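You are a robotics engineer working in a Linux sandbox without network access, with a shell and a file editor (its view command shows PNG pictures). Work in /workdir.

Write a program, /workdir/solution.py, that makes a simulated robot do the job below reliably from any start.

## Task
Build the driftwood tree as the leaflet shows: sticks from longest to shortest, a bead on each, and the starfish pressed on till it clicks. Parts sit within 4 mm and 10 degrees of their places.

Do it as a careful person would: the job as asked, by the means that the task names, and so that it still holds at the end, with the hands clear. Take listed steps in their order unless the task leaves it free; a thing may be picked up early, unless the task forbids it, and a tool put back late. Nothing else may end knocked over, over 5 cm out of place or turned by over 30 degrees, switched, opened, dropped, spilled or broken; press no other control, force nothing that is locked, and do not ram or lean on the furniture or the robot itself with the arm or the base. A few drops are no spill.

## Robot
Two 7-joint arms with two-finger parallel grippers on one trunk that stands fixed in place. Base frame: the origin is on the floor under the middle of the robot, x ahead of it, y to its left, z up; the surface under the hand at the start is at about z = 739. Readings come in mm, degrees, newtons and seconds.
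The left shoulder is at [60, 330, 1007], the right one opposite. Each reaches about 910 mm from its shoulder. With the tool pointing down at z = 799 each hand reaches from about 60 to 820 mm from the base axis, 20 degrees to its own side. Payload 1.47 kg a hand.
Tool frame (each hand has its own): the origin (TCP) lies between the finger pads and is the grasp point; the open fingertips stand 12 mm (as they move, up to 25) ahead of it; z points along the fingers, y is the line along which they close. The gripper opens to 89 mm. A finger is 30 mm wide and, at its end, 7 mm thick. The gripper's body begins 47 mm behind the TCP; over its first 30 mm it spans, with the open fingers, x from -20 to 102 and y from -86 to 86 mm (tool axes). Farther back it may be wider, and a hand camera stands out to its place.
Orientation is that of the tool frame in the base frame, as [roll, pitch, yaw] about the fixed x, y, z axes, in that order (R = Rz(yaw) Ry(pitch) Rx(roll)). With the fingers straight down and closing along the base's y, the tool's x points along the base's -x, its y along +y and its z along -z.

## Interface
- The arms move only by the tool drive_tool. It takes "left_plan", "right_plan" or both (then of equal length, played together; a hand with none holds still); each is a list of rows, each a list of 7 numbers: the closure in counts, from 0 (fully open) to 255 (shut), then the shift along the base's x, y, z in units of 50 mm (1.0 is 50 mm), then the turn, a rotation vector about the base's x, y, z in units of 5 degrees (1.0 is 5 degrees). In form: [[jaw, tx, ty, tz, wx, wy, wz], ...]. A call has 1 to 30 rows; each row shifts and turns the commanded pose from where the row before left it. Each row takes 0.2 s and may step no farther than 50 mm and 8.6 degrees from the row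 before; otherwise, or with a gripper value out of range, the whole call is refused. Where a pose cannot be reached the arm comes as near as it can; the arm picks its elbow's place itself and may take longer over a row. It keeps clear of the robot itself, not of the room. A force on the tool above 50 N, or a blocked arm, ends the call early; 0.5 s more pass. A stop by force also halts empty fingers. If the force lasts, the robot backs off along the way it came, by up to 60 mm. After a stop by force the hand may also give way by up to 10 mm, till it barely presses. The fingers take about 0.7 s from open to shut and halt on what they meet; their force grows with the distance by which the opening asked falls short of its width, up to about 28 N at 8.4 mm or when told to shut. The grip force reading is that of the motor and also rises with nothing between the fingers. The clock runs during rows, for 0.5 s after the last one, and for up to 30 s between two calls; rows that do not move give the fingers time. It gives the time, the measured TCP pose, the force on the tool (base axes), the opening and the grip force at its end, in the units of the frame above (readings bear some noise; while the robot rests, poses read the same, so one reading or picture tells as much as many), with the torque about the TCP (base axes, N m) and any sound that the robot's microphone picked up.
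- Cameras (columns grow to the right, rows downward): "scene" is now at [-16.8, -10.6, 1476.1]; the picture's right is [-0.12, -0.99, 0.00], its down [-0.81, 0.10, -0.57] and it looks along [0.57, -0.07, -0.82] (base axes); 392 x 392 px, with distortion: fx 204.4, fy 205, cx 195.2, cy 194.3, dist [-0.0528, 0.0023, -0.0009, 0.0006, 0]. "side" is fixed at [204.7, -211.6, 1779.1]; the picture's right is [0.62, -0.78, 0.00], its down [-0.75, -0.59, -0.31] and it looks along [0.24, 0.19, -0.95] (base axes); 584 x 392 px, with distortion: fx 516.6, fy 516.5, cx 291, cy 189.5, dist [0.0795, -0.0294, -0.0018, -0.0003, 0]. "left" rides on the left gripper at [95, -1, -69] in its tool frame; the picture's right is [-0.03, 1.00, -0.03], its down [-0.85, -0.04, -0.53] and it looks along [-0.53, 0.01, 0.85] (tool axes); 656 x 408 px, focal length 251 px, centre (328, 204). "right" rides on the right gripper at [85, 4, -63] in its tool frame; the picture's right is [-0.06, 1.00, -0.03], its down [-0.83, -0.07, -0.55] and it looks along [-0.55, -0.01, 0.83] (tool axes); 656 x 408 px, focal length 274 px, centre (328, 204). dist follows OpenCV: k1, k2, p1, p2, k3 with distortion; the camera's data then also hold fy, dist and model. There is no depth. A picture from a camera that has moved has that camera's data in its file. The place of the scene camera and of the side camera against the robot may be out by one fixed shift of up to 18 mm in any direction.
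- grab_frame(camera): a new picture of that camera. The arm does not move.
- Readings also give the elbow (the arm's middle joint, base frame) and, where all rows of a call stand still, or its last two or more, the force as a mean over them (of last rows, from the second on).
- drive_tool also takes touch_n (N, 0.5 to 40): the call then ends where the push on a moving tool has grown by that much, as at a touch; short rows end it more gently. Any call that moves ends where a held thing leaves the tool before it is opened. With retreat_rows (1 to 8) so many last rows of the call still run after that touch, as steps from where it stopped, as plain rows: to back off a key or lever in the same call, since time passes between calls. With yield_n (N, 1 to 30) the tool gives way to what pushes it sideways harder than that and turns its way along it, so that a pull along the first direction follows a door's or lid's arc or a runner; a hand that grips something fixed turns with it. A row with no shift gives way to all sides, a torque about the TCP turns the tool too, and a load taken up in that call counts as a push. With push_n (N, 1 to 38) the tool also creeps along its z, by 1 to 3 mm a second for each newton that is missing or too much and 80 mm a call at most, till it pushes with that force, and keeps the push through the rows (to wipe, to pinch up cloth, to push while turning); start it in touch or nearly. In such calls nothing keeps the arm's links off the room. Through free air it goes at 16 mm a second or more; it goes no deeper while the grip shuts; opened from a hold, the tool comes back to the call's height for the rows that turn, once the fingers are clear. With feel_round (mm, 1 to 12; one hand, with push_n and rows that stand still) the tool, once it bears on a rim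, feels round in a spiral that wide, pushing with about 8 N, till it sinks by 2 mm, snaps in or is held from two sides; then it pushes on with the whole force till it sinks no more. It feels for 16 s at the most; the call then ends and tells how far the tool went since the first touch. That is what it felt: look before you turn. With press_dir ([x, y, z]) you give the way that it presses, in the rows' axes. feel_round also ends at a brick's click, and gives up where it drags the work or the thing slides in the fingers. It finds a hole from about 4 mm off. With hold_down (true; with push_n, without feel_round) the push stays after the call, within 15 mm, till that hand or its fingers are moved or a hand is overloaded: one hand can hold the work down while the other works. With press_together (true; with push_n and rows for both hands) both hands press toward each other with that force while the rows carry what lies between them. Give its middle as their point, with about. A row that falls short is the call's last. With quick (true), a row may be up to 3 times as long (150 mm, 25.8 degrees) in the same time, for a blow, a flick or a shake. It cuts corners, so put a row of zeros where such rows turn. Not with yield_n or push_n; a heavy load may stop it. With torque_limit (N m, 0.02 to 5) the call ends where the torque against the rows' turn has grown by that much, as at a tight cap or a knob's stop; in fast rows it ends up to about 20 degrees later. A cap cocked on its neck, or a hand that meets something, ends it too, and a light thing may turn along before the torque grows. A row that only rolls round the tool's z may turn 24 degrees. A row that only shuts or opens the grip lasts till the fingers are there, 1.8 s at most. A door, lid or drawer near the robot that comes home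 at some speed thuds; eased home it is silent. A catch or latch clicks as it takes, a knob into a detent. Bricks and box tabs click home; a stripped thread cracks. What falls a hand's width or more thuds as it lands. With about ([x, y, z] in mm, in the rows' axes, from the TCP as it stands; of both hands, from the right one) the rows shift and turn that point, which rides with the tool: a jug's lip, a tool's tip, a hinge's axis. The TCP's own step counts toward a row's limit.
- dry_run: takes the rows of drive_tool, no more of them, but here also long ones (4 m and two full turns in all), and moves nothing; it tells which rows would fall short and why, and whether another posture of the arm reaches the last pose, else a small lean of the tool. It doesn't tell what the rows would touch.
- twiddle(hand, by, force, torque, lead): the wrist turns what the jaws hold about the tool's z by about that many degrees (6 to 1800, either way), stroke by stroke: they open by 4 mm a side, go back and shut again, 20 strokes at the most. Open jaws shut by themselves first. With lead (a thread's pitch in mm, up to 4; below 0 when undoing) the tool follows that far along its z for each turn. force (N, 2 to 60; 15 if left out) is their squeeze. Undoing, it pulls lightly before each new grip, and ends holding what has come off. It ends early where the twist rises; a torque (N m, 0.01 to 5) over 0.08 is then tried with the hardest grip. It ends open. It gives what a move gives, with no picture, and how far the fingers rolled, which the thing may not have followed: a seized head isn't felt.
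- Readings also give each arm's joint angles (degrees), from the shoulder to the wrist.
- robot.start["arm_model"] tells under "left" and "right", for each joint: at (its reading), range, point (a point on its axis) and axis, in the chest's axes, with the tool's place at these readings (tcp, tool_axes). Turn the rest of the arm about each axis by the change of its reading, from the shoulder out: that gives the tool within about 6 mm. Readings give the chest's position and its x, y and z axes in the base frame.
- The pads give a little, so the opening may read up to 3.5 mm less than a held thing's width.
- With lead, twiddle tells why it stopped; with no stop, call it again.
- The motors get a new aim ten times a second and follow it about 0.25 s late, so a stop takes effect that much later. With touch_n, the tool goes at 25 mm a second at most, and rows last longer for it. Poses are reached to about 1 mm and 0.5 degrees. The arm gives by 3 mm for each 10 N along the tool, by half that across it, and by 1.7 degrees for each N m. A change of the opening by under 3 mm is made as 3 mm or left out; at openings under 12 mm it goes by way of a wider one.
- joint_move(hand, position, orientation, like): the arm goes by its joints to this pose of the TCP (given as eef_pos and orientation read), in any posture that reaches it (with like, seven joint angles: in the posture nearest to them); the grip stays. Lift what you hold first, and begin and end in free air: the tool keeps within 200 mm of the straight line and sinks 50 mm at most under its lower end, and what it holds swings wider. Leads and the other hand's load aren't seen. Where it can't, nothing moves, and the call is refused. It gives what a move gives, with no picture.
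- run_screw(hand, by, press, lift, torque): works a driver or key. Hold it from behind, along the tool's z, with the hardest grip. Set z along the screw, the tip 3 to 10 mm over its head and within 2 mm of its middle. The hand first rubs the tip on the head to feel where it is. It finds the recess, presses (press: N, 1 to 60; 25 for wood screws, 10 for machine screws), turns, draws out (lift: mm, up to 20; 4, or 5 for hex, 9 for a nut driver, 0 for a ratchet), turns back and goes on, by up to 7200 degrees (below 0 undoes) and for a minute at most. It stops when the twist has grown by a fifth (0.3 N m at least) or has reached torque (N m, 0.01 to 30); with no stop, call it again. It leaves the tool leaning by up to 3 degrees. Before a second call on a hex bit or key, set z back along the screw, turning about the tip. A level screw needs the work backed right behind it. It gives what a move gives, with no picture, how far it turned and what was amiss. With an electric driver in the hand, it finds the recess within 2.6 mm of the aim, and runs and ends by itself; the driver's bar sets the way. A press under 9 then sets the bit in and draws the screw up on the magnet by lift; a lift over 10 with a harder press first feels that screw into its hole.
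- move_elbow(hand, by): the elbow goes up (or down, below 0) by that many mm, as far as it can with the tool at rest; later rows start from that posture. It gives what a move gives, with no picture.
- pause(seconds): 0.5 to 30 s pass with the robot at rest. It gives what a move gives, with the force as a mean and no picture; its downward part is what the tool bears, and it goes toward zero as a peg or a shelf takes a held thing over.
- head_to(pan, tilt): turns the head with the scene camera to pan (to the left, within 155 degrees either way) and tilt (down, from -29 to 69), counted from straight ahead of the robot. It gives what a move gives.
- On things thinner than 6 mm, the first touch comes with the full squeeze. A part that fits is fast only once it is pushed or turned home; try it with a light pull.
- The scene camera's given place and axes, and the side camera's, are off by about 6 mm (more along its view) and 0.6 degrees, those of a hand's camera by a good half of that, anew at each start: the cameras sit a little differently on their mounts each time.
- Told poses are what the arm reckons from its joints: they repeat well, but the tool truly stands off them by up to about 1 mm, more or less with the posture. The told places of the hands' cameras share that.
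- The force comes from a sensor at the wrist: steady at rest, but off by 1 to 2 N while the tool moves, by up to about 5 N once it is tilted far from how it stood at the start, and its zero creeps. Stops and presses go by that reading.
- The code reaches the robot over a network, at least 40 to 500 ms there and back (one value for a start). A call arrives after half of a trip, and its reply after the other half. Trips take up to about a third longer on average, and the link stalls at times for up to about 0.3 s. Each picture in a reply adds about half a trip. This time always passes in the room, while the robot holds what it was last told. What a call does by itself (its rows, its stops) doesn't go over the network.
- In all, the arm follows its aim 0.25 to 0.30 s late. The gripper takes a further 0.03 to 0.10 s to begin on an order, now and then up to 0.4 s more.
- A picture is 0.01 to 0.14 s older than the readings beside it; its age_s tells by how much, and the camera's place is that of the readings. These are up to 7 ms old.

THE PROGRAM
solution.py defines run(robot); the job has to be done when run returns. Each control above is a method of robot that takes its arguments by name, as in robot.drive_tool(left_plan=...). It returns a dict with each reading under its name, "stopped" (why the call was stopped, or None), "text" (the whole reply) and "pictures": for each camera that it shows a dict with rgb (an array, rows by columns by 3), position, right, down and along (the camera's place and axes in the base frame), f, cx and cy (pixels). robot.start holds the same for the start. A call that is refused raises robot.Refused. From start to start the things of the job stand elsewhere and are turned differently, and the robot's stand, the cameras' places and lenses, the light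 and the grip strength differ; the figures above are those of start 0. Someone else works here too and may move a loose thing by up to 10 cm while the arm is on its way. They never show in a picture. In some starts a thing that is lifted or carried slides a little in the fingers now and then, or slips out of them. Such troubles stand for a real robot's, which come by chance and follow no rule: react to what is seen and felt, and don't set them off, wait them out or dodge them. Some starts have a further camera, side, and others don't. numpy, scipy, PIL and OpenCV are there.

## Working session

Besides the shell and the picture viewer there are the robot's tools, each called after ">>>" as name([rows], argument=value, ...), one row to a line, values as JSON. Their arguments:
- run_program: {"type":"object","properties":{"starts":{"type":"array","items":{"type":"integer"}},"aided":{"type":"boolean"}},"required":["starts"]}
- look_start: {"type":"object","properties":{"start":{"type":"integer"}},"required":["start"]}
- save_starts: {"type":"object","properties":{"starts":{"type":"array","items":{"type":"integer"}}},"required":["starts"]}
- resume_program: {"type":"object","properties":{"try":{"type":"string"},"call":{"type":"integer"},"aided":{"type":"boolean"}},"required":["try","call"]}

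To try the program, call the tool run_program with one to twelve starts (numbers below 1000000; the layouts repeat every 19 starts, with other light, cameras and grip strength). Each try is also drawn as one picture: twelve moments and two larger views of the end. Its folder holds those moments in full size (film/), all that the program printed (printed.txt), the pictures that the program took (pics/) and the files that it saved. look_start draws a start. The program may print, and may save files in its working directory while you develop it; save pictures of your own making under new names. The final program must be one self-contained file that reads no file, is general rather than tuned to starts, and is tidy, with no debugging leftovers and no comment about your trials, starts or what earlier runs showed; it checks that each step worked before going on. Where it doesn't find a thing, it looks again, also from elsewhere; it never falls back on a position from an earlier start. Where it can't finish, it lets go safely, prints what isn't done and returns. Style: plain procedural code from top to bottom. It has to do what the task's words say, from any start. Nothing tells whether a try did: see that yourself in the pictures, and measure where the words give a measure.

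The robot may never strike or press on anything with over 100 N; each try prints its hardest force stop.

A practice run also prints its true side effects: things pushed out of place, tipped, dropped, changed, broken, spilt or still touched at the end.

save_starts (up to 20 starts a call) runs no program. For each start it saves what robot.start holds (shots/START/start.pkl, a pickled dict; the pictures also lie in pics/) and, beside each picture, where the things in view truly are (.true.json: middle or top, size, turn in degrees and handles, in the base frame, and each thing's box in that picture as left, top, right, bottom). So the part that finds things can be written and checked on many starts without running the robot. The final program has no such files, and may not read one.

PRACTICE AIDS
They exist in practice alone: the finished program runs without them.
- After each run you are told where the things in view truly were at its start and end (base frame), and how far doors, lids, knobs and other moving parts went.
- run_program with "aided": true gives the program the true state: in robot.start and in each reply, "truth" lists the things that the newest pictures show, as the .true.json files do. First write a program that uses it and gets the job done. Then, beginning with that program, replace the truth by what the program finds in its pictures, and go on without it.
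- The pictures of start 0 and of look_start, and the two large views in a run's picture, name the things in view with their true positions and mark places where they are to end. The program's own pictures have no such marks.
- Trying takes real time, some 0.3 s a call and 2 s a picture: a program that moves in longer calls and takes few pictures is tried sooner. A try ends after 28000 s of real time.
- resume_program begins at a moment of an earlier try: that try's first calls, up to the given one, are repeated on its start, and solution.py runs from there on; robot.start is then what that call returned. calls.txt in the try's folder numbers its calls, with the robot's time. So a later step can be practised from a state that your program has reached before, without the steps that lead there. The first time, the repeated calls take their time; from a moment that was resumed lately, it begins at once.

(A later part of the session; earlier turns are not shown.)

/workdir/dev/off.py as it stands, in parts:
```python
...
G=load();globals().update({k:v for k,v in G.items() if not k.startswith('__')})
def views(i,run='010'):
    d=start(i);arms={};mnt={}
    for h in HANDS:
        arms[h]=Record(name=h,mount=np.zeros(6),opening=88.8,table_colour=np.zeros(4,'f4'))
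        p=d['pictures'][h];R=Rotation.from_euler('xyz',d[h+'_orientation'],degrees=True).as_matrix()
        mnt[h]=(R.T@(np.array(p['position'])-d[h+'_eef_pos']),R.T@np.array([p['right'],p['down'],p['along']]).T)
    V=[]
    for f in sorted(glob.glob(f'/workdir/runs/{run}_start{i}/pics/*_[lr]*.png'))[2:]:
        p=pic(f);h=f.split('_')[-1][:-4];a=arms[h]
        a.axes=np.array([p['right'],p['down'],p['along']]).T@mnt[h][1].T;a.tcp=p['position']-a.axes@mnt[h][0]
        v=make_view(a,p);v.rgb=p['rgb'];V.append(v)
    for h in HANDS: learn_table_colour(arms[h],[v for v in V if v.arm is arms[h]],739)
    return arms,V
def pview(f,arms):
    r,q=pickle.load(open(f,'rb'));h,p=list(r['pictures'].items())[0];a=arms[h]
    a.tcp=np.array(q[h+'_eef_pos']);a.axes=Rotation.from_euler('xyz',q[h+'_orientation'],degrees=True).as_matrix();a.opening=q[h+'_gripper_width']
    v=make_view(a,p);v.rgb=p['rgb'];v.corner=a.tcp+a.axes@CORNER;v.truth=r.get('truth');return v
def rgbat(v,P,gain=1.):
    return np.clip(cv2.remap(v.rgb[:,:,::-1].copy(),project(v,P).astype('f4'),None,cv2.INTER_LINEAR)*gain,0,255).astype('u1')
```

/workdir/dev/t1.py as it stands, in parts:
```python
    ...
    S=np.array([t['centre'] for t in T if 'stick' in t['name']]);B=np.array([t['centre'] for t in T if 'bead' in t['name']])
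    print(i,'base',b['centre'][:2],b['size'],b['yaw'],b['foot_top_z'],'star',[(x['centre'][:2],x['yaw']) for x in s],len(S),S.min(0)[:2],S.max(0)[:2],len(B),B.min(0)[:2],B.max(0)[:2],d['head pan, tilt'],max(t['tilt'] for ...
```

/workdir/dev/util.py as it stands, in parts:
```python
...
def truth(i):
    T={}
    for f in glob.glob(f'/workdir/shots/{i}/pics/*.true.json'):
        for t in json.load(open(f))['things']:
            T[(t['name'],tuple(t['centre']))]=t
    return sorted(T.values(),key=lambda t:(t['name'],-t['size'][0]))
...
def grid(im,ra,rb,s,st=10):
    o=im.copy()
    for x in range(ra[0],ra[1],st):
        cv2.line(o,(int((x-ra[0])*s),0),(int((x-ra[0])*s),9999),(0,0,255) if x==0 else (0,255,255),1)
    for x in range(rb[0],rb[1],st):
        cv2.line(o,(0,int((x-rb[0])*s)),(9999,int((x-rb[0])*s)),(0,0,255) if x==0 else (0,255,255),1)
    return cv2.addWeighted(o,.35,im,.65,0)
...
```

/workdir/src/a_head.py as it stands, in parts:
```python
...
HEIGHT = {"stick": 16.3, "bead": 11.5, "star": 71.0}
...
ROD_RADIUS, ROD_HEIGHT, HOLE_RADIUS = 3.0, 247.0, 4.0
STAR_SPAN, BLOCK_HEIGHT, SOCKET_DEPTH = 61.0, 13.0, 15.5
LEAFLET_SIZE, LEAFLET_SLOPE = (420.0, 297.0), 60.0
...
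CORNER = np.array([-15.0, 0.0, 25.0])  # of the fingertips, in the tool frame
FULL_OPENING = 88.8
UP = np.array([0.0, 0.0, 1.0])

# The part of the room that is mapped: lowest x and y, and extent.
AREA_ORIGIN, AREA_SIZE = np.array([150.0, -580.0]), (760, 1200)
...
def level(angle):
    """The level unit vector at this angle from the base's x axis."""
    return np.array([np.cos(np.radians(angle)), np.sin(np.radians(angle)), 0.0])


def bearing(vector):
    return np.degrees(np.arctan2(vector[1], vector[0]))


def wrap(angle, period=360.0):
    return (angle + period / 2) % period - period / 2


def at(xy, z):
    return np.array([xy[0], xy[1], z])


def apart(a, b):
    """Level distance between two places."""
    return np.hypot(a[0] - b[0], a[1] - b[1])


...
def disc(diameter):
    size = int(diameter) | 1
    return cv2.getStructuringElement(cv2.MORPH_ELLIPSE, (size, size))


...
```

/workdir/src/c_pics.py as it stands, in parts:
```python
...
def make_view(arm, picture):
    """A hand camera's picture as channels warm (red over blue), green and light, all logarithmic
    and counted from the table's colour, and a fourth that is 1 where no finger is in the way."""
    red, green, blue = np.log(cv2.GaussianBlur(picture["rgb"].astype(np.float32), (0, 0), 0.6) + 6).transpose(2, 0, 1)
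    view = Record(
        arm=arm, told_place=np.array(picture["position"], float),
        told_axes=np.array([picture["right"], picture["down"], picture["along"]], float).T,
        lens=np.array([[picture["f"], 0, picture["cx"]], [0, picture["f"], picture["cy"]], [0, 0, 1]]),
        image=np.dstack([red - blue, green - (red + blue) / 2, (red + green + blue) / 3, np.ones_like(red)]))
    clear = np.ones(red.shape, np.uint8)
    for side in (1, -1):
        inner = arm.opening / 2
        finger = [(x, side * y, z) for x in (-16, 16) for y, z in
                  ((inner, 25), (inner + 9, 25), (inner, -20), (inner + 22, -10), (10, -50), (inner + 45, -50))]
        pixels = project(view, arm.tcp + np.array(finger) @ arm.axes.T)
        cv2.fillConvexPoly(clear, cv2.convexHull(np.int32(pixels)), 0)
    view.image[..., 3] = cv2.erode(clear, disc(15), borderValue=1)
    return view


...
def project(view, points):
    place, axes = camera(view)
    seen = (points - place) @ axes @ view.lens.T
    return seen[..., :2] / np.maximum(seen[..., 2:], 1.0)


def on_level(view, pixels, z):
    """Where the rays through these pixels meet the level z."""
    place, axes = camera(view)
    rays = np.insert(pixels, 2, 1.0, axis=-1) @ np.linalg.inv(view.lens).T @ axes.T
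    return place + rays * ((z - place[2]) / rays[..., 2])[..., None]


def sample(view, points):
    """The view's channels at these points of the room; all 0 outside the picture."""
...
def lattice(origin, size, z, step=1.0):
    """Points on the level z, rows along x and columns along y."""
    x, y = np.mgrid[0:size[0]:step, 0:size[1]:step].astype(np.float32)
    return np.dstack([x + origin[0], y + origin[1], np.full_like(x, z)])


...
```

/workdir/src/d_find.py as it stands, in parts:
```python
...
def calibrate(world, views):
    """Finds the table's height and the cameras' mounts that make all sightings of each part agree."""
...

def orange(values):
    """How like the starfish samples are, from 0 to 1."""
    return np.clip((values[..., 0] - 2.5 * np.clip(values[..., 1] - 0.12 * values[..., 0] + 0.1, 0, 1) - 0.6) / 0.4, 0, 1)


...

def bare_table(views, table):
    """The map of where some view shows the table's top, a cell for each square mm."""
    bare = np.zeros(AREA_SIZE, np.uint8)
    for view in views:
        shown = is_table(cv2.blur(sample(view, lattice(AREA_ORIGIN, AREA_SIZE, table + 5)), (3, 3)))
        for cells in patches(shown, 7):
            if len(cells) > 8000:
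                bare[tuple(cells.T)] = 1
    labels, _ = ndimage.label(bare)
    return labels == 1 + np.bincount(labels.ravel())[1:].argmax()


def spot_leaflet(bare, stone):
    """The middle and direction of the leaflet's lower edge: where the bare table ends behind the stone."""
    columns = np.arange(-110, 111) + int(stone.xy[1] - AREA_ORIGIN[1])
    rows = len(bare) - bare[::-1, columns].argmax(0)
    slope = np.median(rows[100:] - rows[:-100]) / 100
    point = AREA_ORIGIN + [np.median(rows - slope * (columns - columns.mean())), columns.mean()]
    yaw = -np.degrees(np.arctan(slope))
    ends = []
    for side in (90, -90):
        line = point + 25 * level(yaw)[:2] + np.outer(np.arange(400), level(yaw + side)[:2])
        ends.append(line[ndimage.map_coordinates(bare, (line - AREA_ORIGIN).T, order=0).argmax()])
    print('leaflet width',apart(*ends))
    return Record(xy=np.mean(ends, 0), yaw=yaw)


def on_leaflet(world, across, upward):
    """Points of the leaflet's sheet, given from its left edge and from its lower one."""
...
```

View /workdir/view/a.png

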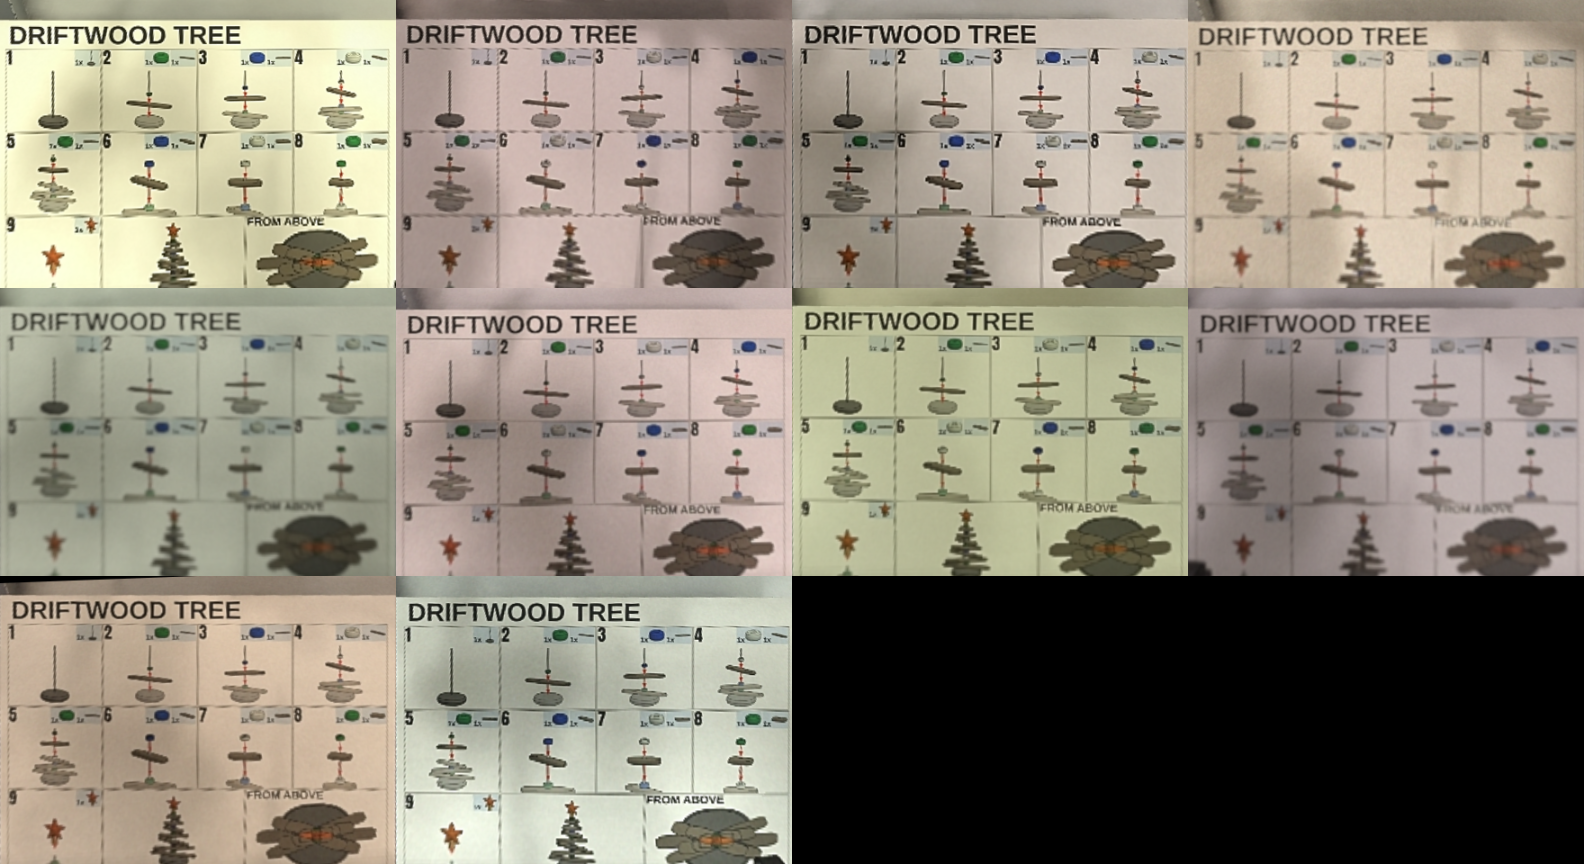

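View /workdir/view/b.png

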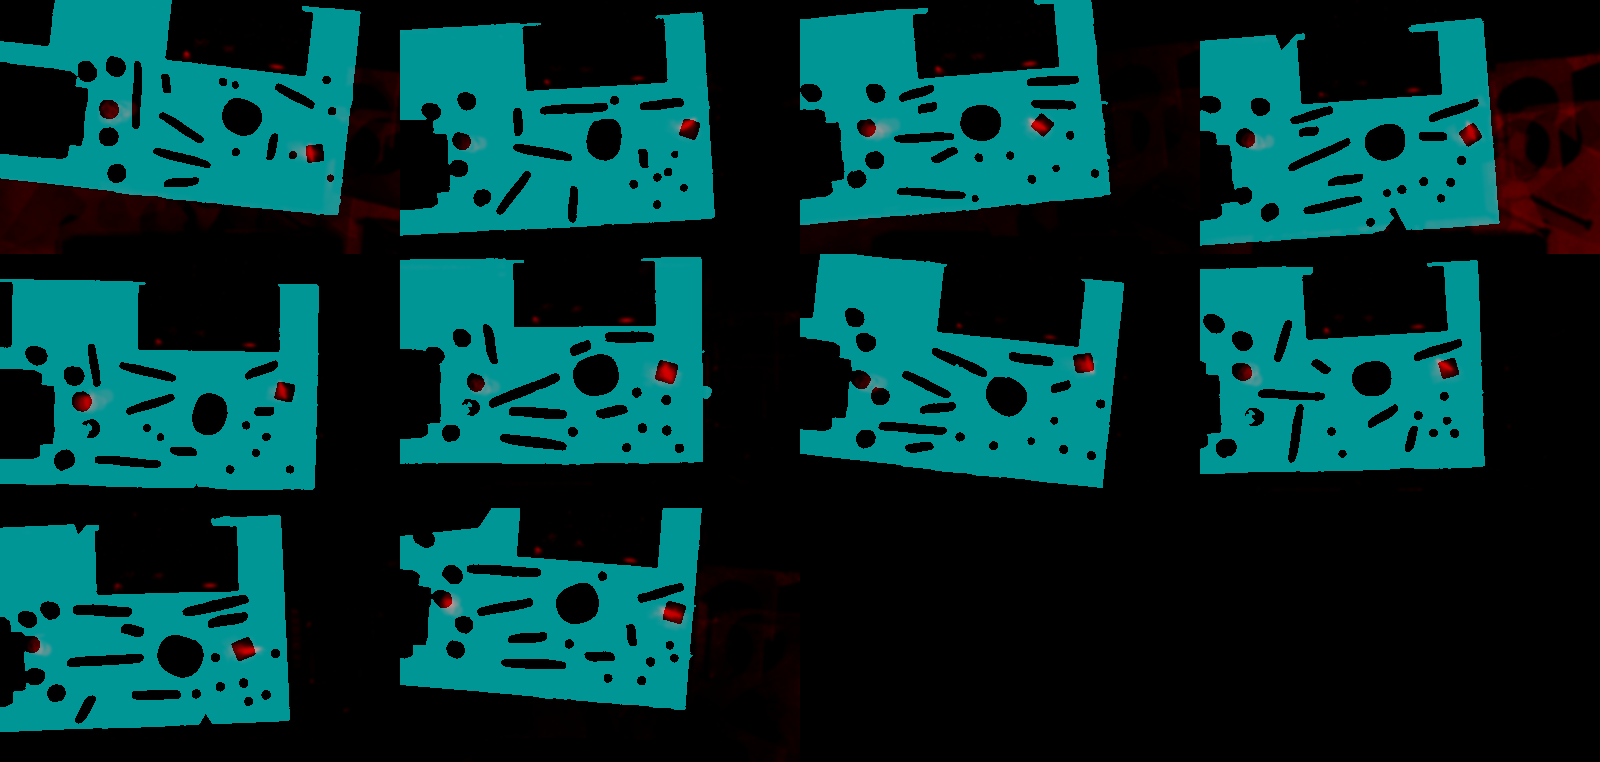

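```bash
cd /workdir
ls runs/009_start0/*.pkl runs/008_start0/*.pkl | tr '\n' ' '; cat > /tmp/a.py <<'E'
import sys;sys.path.insert(0,'dev')
from off import *
arms,V=views(0);w=Record(arms=arms,table=739.);calibrate(w,V[:8]);pickle.dump(arms,open('/tmp/arms0.pkl','wb'))
o=[]
for n in range(3):
    v=pview(f'runs/008_start0/m{n}.pkl',arms)
    z,u=np.mgrid[80:-20:-.25,-45:45:.25]
    P=np.array([452,-313,752])+z[...,None]*UP+u[...,None]*level(10)
    im=rgbat(v,P);s=sample(v,P)
    print(np.round(v.told_place))
    o.append(np.vstack([grid(im,(-45,45),(-80,20),4,5 if 0 else 10),np.clip(np.dstack([s[...,0]*0,128+s[...,1]*300,s[...,0]*150]),0,255).astype('u1')]))
c=[]
for i in(0,3,4,7,9,11,2,5):
    arms,V=views(i);t=truth(i)[-2];r=[]
    for v in sorted([v for v in V if sample(v,np.array([t['centre']]))[0,3]>.5],key=lambda v:apart(v.told_place,t['centre']))[:2]:
        P=lattice(np.array(t['centre'][:2])-50,(100,100),t['centre'][2]);s=sample(v,P)
        r+=[rgbat(v,P),np.repeat((orange(s)*255).astype('u1')[...,None],3,2)]
    c.append(np.hstack(r))
cv2.imwrite('view/a.png',np.hstack(o+[np.vstack(c)]))
E
python /tmp/a.py
```

```text
runs/008_start0/m0.pkl runs/008_start0/m1.pkl runs/008_start0/m2.pkl runs/008_start0/o4.pkl runs/008_start0/o5.pkl runs/008_start0/o6.pkl runs/008_start0/t0.pkl runs/008_start0/t1.pkl runs/008_start0/t2.pkl runs/008_start0/t3.pkl runs/008_start0/t4.pkl runs/008_start0/t6.pkl runs/009_start0/o4.pkl runs/009_start0/o5.pkl runs/009_start0/o6.pkl runs/009_start0/o7.pkl runs/009_start0/t0.pkl runs/009_start0/t1.pkl runs/009_start0/t2.pkl runs/009_start0/t3.pkl runs/009_start0/t4.pkl runs/009_start0/t6.pkl [ 477. -434.  904.]
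[ 349. -366.  975.]
[ 465. -440.  879.]
```

View /workdir/view/a.png

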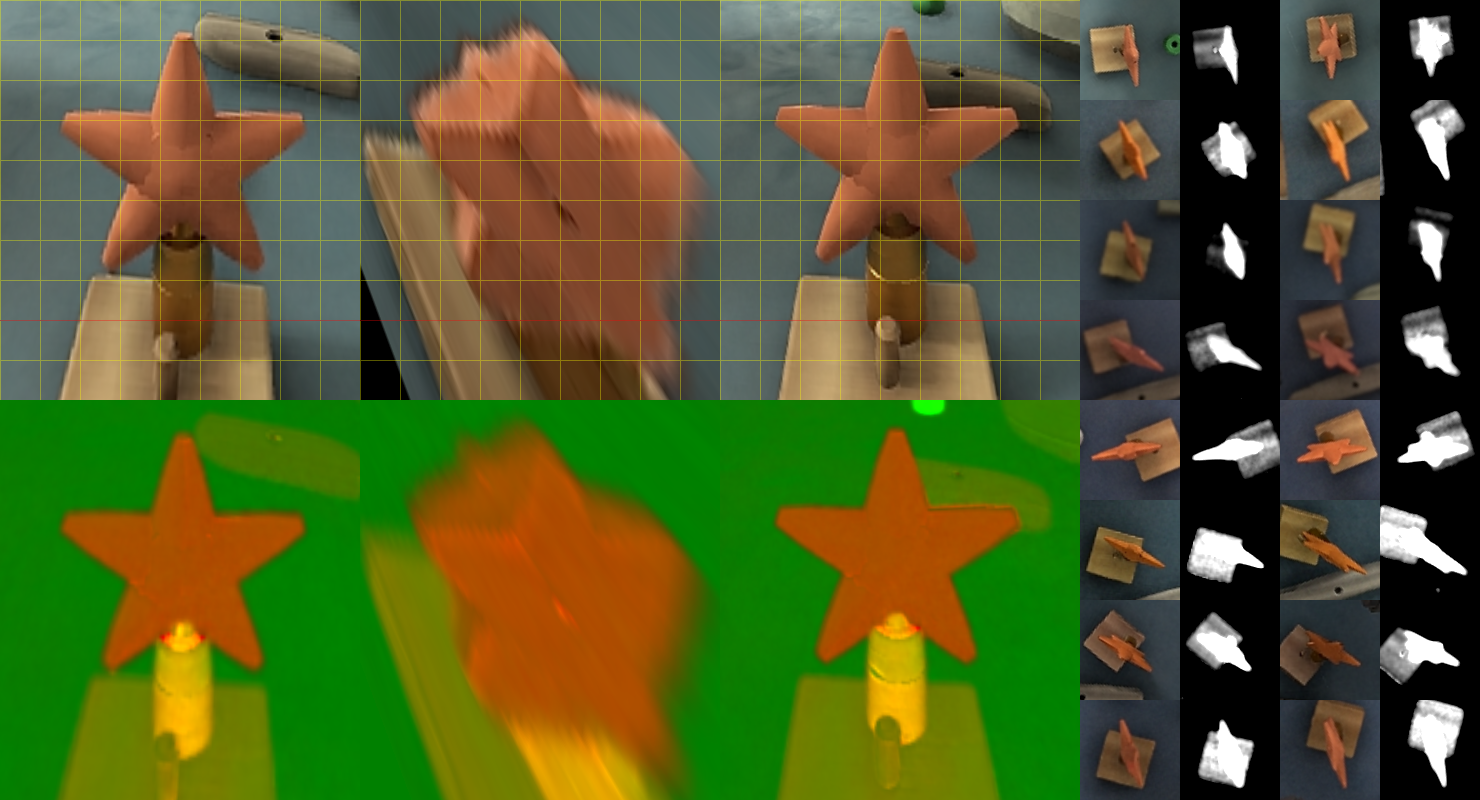

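```bash
cd /workdir; python - <<'E'
import sys;sys.path.insert(0,'dev')
from util import *
print([(round(truth(i)[-1]['size'][2]/247,2),truth(i)[-2]['foot_top_z'][0]-truth(i)[-1]['foot_top_z'][0]) for i in range(19) if 'star' in truth(i)[-2]['name']])
s=open('src/d_find.py').read()
a=s.index('def orange');b=s.index('def bare_table')
s=s[:a]+'''def redness(values):
    return values[..., 0] / 2 - values[..., 1]


def star_arms(scale):
    """Points on each of the starfish's five arms about its centre; it spans x and stands along z."""
    arm = np.array([(wide * np.cos(a), thick * np.sin(a), out) for a in np.arange(8) * np.pi / 4
                    for out, wide, thick in ((0, 8, 7), (11, 8, 5.5), (20, 6, 4), (31.5, 2.2, 1.5))])
    return scale * np.array([Rotation.from_euler("y", 72 * n, degrees=True).apply(arm) for n in range(5)])


def fit_star(views, centre, yaws, scale):
    """Shifts and turns an upright starfish till it covers the orange of the views best."""
    crops, arms = [], star_arms(scale)
    for view in views:
        reach = 50 * scale * view.lens[0, 0] / np.linalg.norm(centre - view.told_place)
        low = np.int32(np.maximum(project(view, centre) - reach, 0))
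        high = np.int32(project(view, centre) + reach)
        red = redness(view.image[low[1]:high[1], low[0]:high[0]] - view.arm.table_colour)
        peak = max(np.percentile(red, 98), 0.5)
        crops.append((view, low, np.clip((red / peak - 0.62) / 0.2, 0, 1)))

    def mismatch(guess):
        points = at(guess, centre[2]) + arms @ Rotation.from_euler("z", guess[2], degrees=True).as_matrix().T
        overlaps = []
        for view, low, seen in crops:
            drawn = np.zeros(np.array(seen.shape) * 3, np.uint8)
            for pixels in project(view, points):
                cv2.fillConvexPoly(drawn, cv2.convexHull(np.int32((pixels - low) * 3 + 1.5)), 255)
            drawn = cv2.resize(drawn, seen.shape[::-1], interpolation=cv2.INTER_AREA) / 255
            overlaps.append(np.minimum(drawn, seen).sum() / (np.maximum(drawn, seen).sum() + 1))
        return 1 - np.mean(overlaps)

    guess = min((np.r_[centre[:2], yaw] for yaw in yaws), key=mismatch)
    for steps in ((4, 4, 12), (-1.5, -1.5, -4)):
        simplex = guess + np.vstack([np.zeros(3), np.diag(steps)])
        guess = optimize.minimize(mismatch, guess, method="Nelder-Mead",
                                  options={"initial_simplex": simplex, "xatol": 0.1, "maxfev": 120}).x
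    return Record(kind="star", colour="orange", xy=guess[:2], yaw=guess[2], length=STAR_SPAN * scale,
                  match=1 - mismatch(guess))


def spot_star(views, world):
    """The starfish on its block: the most star-shaped of the orange things that stand at its height."""
    step = 3
    points = lattice(AREA_ORIGIN, AREA_SIZE, world.table + (BLOCK_HEIGHT + STAR_CENTRE) * world.scale, step)
    values = np.array([sample(view, points) for view in views])
    votes = (np.clip((redness(values) - 0.4) / 0.2, 0, 1) * values[..., 3]).sum(0) / (values[..., 3].sum(0) + 1)
    votes = cv2.GaussianBlur(votes, (0, 0), 4 / step)
    fits = []
    for cell in np.argwhere((votes > 0.3) & (votes == ndimage.maximum_filter(votes, 60 // step))):
        point = points[tuple(cell)].astype(float)
        clear = [view for view in views if sample(view, point + star_arms(1.4))[..., 3].min() > 0.5]
        clear.sort(key=lambda view: apart(view.told_place, point))
        if clear:
            fits.append(fit_star(clear[:3], point, range(0, 180, 15), world.scale))
    return max((fit for fit in fits if fit.match > 0.5), key=lambda fit: fit.match, default=None)


def rim_contrast(view, centres, radius):
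    """Inside less outside all round level circles about these centres: (..., direction, channel)."""
    outward = np.array([level(a) for a in range(0, 360, 15)])
    inside, outside = (sample(view, centres[..., None, :] + (radius + d) * outward) for d in (-0.7, 0.7))
    return (inside - outside)[..., :3]


def spot_hole_in_hand(views, held, scale):
    """Where the held part's hole is from the fingertips' corner, ahead and to the left, and how distinct it is."""
    shifts = lattice((-8, -3), (16.1, 6.1), HEIGHT[held.kind] * scale - GRIP_HEIGHT, 0.2)
    scores = 0
    for view in views:
        centres = view.corner + shifts @ np.array([level(view.heading), level(view.heading + 90), UP])
        for radius in (HOLE_RADIUS,) if held.kind == "stick" else (HOLE_RADIUS,):
            edge = np.linalg.norm(rim_contrast(view, centres, radius * scale), axis=-1)
            scores = scores + (edge / (edge + 0.2)).mean(-1) / len(views)
    return shifts.reshape(-1, 3)[scores.argmax(), :2].astype(float), scores.max()


def spot_rod_tip(views, guess, reach, scale):
    """The rod's shiny tip, a small bright disc on which the views agree, and how distinct it is."""
    step, half = 0.25, reach + 5
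    origin = guess[:2] - half
    places = guess + np.mgrid[-reach:reach:step, -reach:reach:step, -7:7:0.5].reshape(3, -1).T
    scores = 0
    for view in views:
        edge = rim_contrast(view, lattice(origin, (2 * half, 2 * half), guess[2], step), ROD_RADIUS * scale)[..., 2]
        cells = (on_level(view, project(view, places), guess[2])[:, :2] - origin) / step
        scores = scores + ndimage.map_coordinates((edge / (abs(edge) + 0.15)).mean(-1), cells.T, order=1) / len(views)
    return places[scores.argmax()], scores.max()


def front_direction(view, hole, heading, length):
    """The direction from a stick's hole to the middle of the half that points along the heading."""
    out, across = np.mgrid[0.25 * length:0.45 * length:0.5, -30:30:0.5]
    values = sample(view, hole + out[..., None] * level(heading) + across[..., None] * level(heading + 90))
    labels, _ = ndimage.label(cv2.morphologyEx(np.uint8((values[..., 0] > 0.27) & (values[..., 2] > -0.8)), cv2.MORPH_OPEN, disc(15)))
    wood = labels == labels[0, labels.shape[1] // 2]
    if not labels[wood].any() or not 15 < wood.sum(1).mean() * 0.5 < 34:
        return None
    return heading + bearing((out[wood].mean(), across[wood].mean()))


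'''+s[b:].replace("    print('leaflet width',apart(*ends))\n","").replace("Record(xy=np.mean(ends, 0), yaw=yaw)","Record(xy=np.mean(ends, 0) - 25 * level(yaw)[:2], yaw=yaw)")+'''def read_bead_colours(view, world):
    """The colour of the bead that each of the leaflet's steps 2 to 8 calls for."""
    upward, across = np.mgrid[-16:16, -22:22]
    colours = []
    for cell in range(1, 8):
        values = sample(view, on_leaflet(world, across + 62 + 103 * (cell % 4), upward + 255 - 89 * (cell // 4)))
        if values[..., 3].mean() < 0.9:
            return None
        values = cv2.GaussianBlur(values - np.median(values, (0, 1)), (0, 0), 2)
        colours.append("green" if values[..., 1].max() > 0.17 else "blue" if values[..., 0].min() < -0.4 else "white")
    return colours


'''
open('src/d_find.py','w').write(s)
s=open('src/a_head.py').read()
s=s.replace("STAR_SPAN, BLOCK_HEIGHT, SOCKET_DEPTH = 61.0, 13.0, 15.5","STAR_SPAN, STAR_CENTRE, BLOCK_HEIGHT, SOCKET_DEPTH = 61.0, 40.0, 13.0, 15.5")
s=s.replace("FULL_OPENING = 88.8\n","FULL_OPENING = 88.8\nGRIP_HEIGHT = 1.2  # of that corner over the underside of a held stick or bead\n")
open('src/a_head.py','w').write(s)
s=open('src/c_pics.py').read()
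s=s.replace("arm=arm, told_place","arm=arm, corner=arm.corner, heading=arm.heading, told_place")
open('src/c_pics.py','w').write(s)
s=open('dev/off.py').read()
s=s.replace("        v=make_view(a,p);v.rgb=p['rgb'];V","        a.corner=a.tcp+a.axes@CORNER;a.heading=bearing(a.axes[:,0])\n        v=make_view(a,p);v.rgb=p['rgb'];V").replace("    v=make_view(a,p);v.rgb=p['rgb'];v.corner","    a.corner=a.tcp+a.axes@CORNER;a.heading=bearing(a.axes[:,0])\n    v=make_view(a,p);v.rgb=p['rgb'];v.corner")
open('dev/off.py','w').write(s)
E
cat > /tmp/a.py <<'E'
import sys;sys.path.insert(0,'dev')
from off import *
import time
o=[]
for i in (0,1,2,3,4,5,6,7,9,11):
    arms,V=views(i);T=truth(i);tz=T[-1]['foot_top_z'][0]
    w=Record(arms=arms,table=739.,scale=T[-1]['size'][2]/247);calibrate(w,V[:8]);t0=time.time()
    F=[];f0=G['fit_star']
    G['fit_star']=lambda *a:(F.append(f0(*a)),F[-1])[1]
    s=spot_star(V[:8],w);G['fit_star']=f0
    b=bare_table(V[:8],w.table);w.leaflet=spot_leaflet(b,Record(xy=T[-1]['centre']))
    print(i,np.round(s.xy-T[-2]['centre'][:2],1),round(wrap(s.yaw-T[-2]['yaw'],180),1),np.round([f.match for f in F],2),round(time.time()-t0,1),read_bead_colours(V[8],w))
    u,a=np.mgrid[310:-10:-1,-10:430];im=rgbat(V[8],on_leaflet(w,a,u))
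    for c in range(1,8):
        x,y=72+103*(c%4),310-255+89*(c//4);cv2.rectangle(im,(x-22,y-16),(x+22,y+16),(0,0,255))
    o.append(im)
cv2.imwrite('view/a.png',np.hstack([o[0],o[4],o[9]]))
E
python /tmp/a.py
```

```text
[(1.0, 13.0), (1.0, 14.0), (1.01, 14.0), (1.01, 13.0), (0.98, 13.0), (1.13, 15.0), (1.0, 14.0), (0.98, 13.0), (1.02, 14.0), (1.13, 15.0), (1.11, 14.0), (1.1, 15.0), (1.05, 14.0), (1.07, 15.0), (0.99, 13.0), (1.05, 15.0), (0.98, 13.0), (1.08, 14.0), (1.07, 14.0)]
0 [-1.2  0.1] -0.1 [0.81 0.16 0.21 0.24 0.23] 0.8 ['green', 'blue', 'white', 'green', 'blue', 'white', 'green']
1 [-0.2 -0.4] -0.1 [0.23 0.78] 0.7 ['green', 'white', 'blue', 'green', 'white', 'blue', 'green']
2 [ 0.2 -3. ] -0.2 [0.36 0.79 0.41 0.25 0.29] 0.7 ['green', 'blue', 'white', 'green', 'blue', 'white', 'green']
3 [-2.   1.2] -0.3 [0.29 0.73 0.46 0.21 0.33] 0.7 ['green', 'blue', 'white', 'green', 'blue', 'white', 'green']
4 [0.2 0.5] -0.1 [0.34 0.81 0.31 0.26 0.23] 0.8 ['green', 'blue', 'white', 'green', 'blue', 'white', 'green']
5 [-0.8  0.4] 0.8 [0.29 0.78 0.24 0.2 ] 0.7 ['green', 'white', 'blue', 'green', 'white', 'blue', 'green']
6 [ 0.5 -0.6] -0.4 [0.23 0.81 0.42] 0.7 ['green', 'white', 'blue', 'green', 'white', 'blue', 'green']
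7 [ 0.2 -0.5] -1.0 [0.18 0.74 0.3  0.21 0.26] 0.7 ['green', 'white', 'blue', 'green', 'white', 'blue', 'green']
9 [-0.1 -0.1] -0.2 [0.83 0.26 0.21] 0.7 ['green', 'blue', 'white', 'green', 'blue', 'white', 'green']
11 [0.  0.4] 0.1 [0.84 0.55 0.19 0.2 ] 0.7 ['green', 'blue', 'white', 'green', 'blue', 'white', 'green']
```

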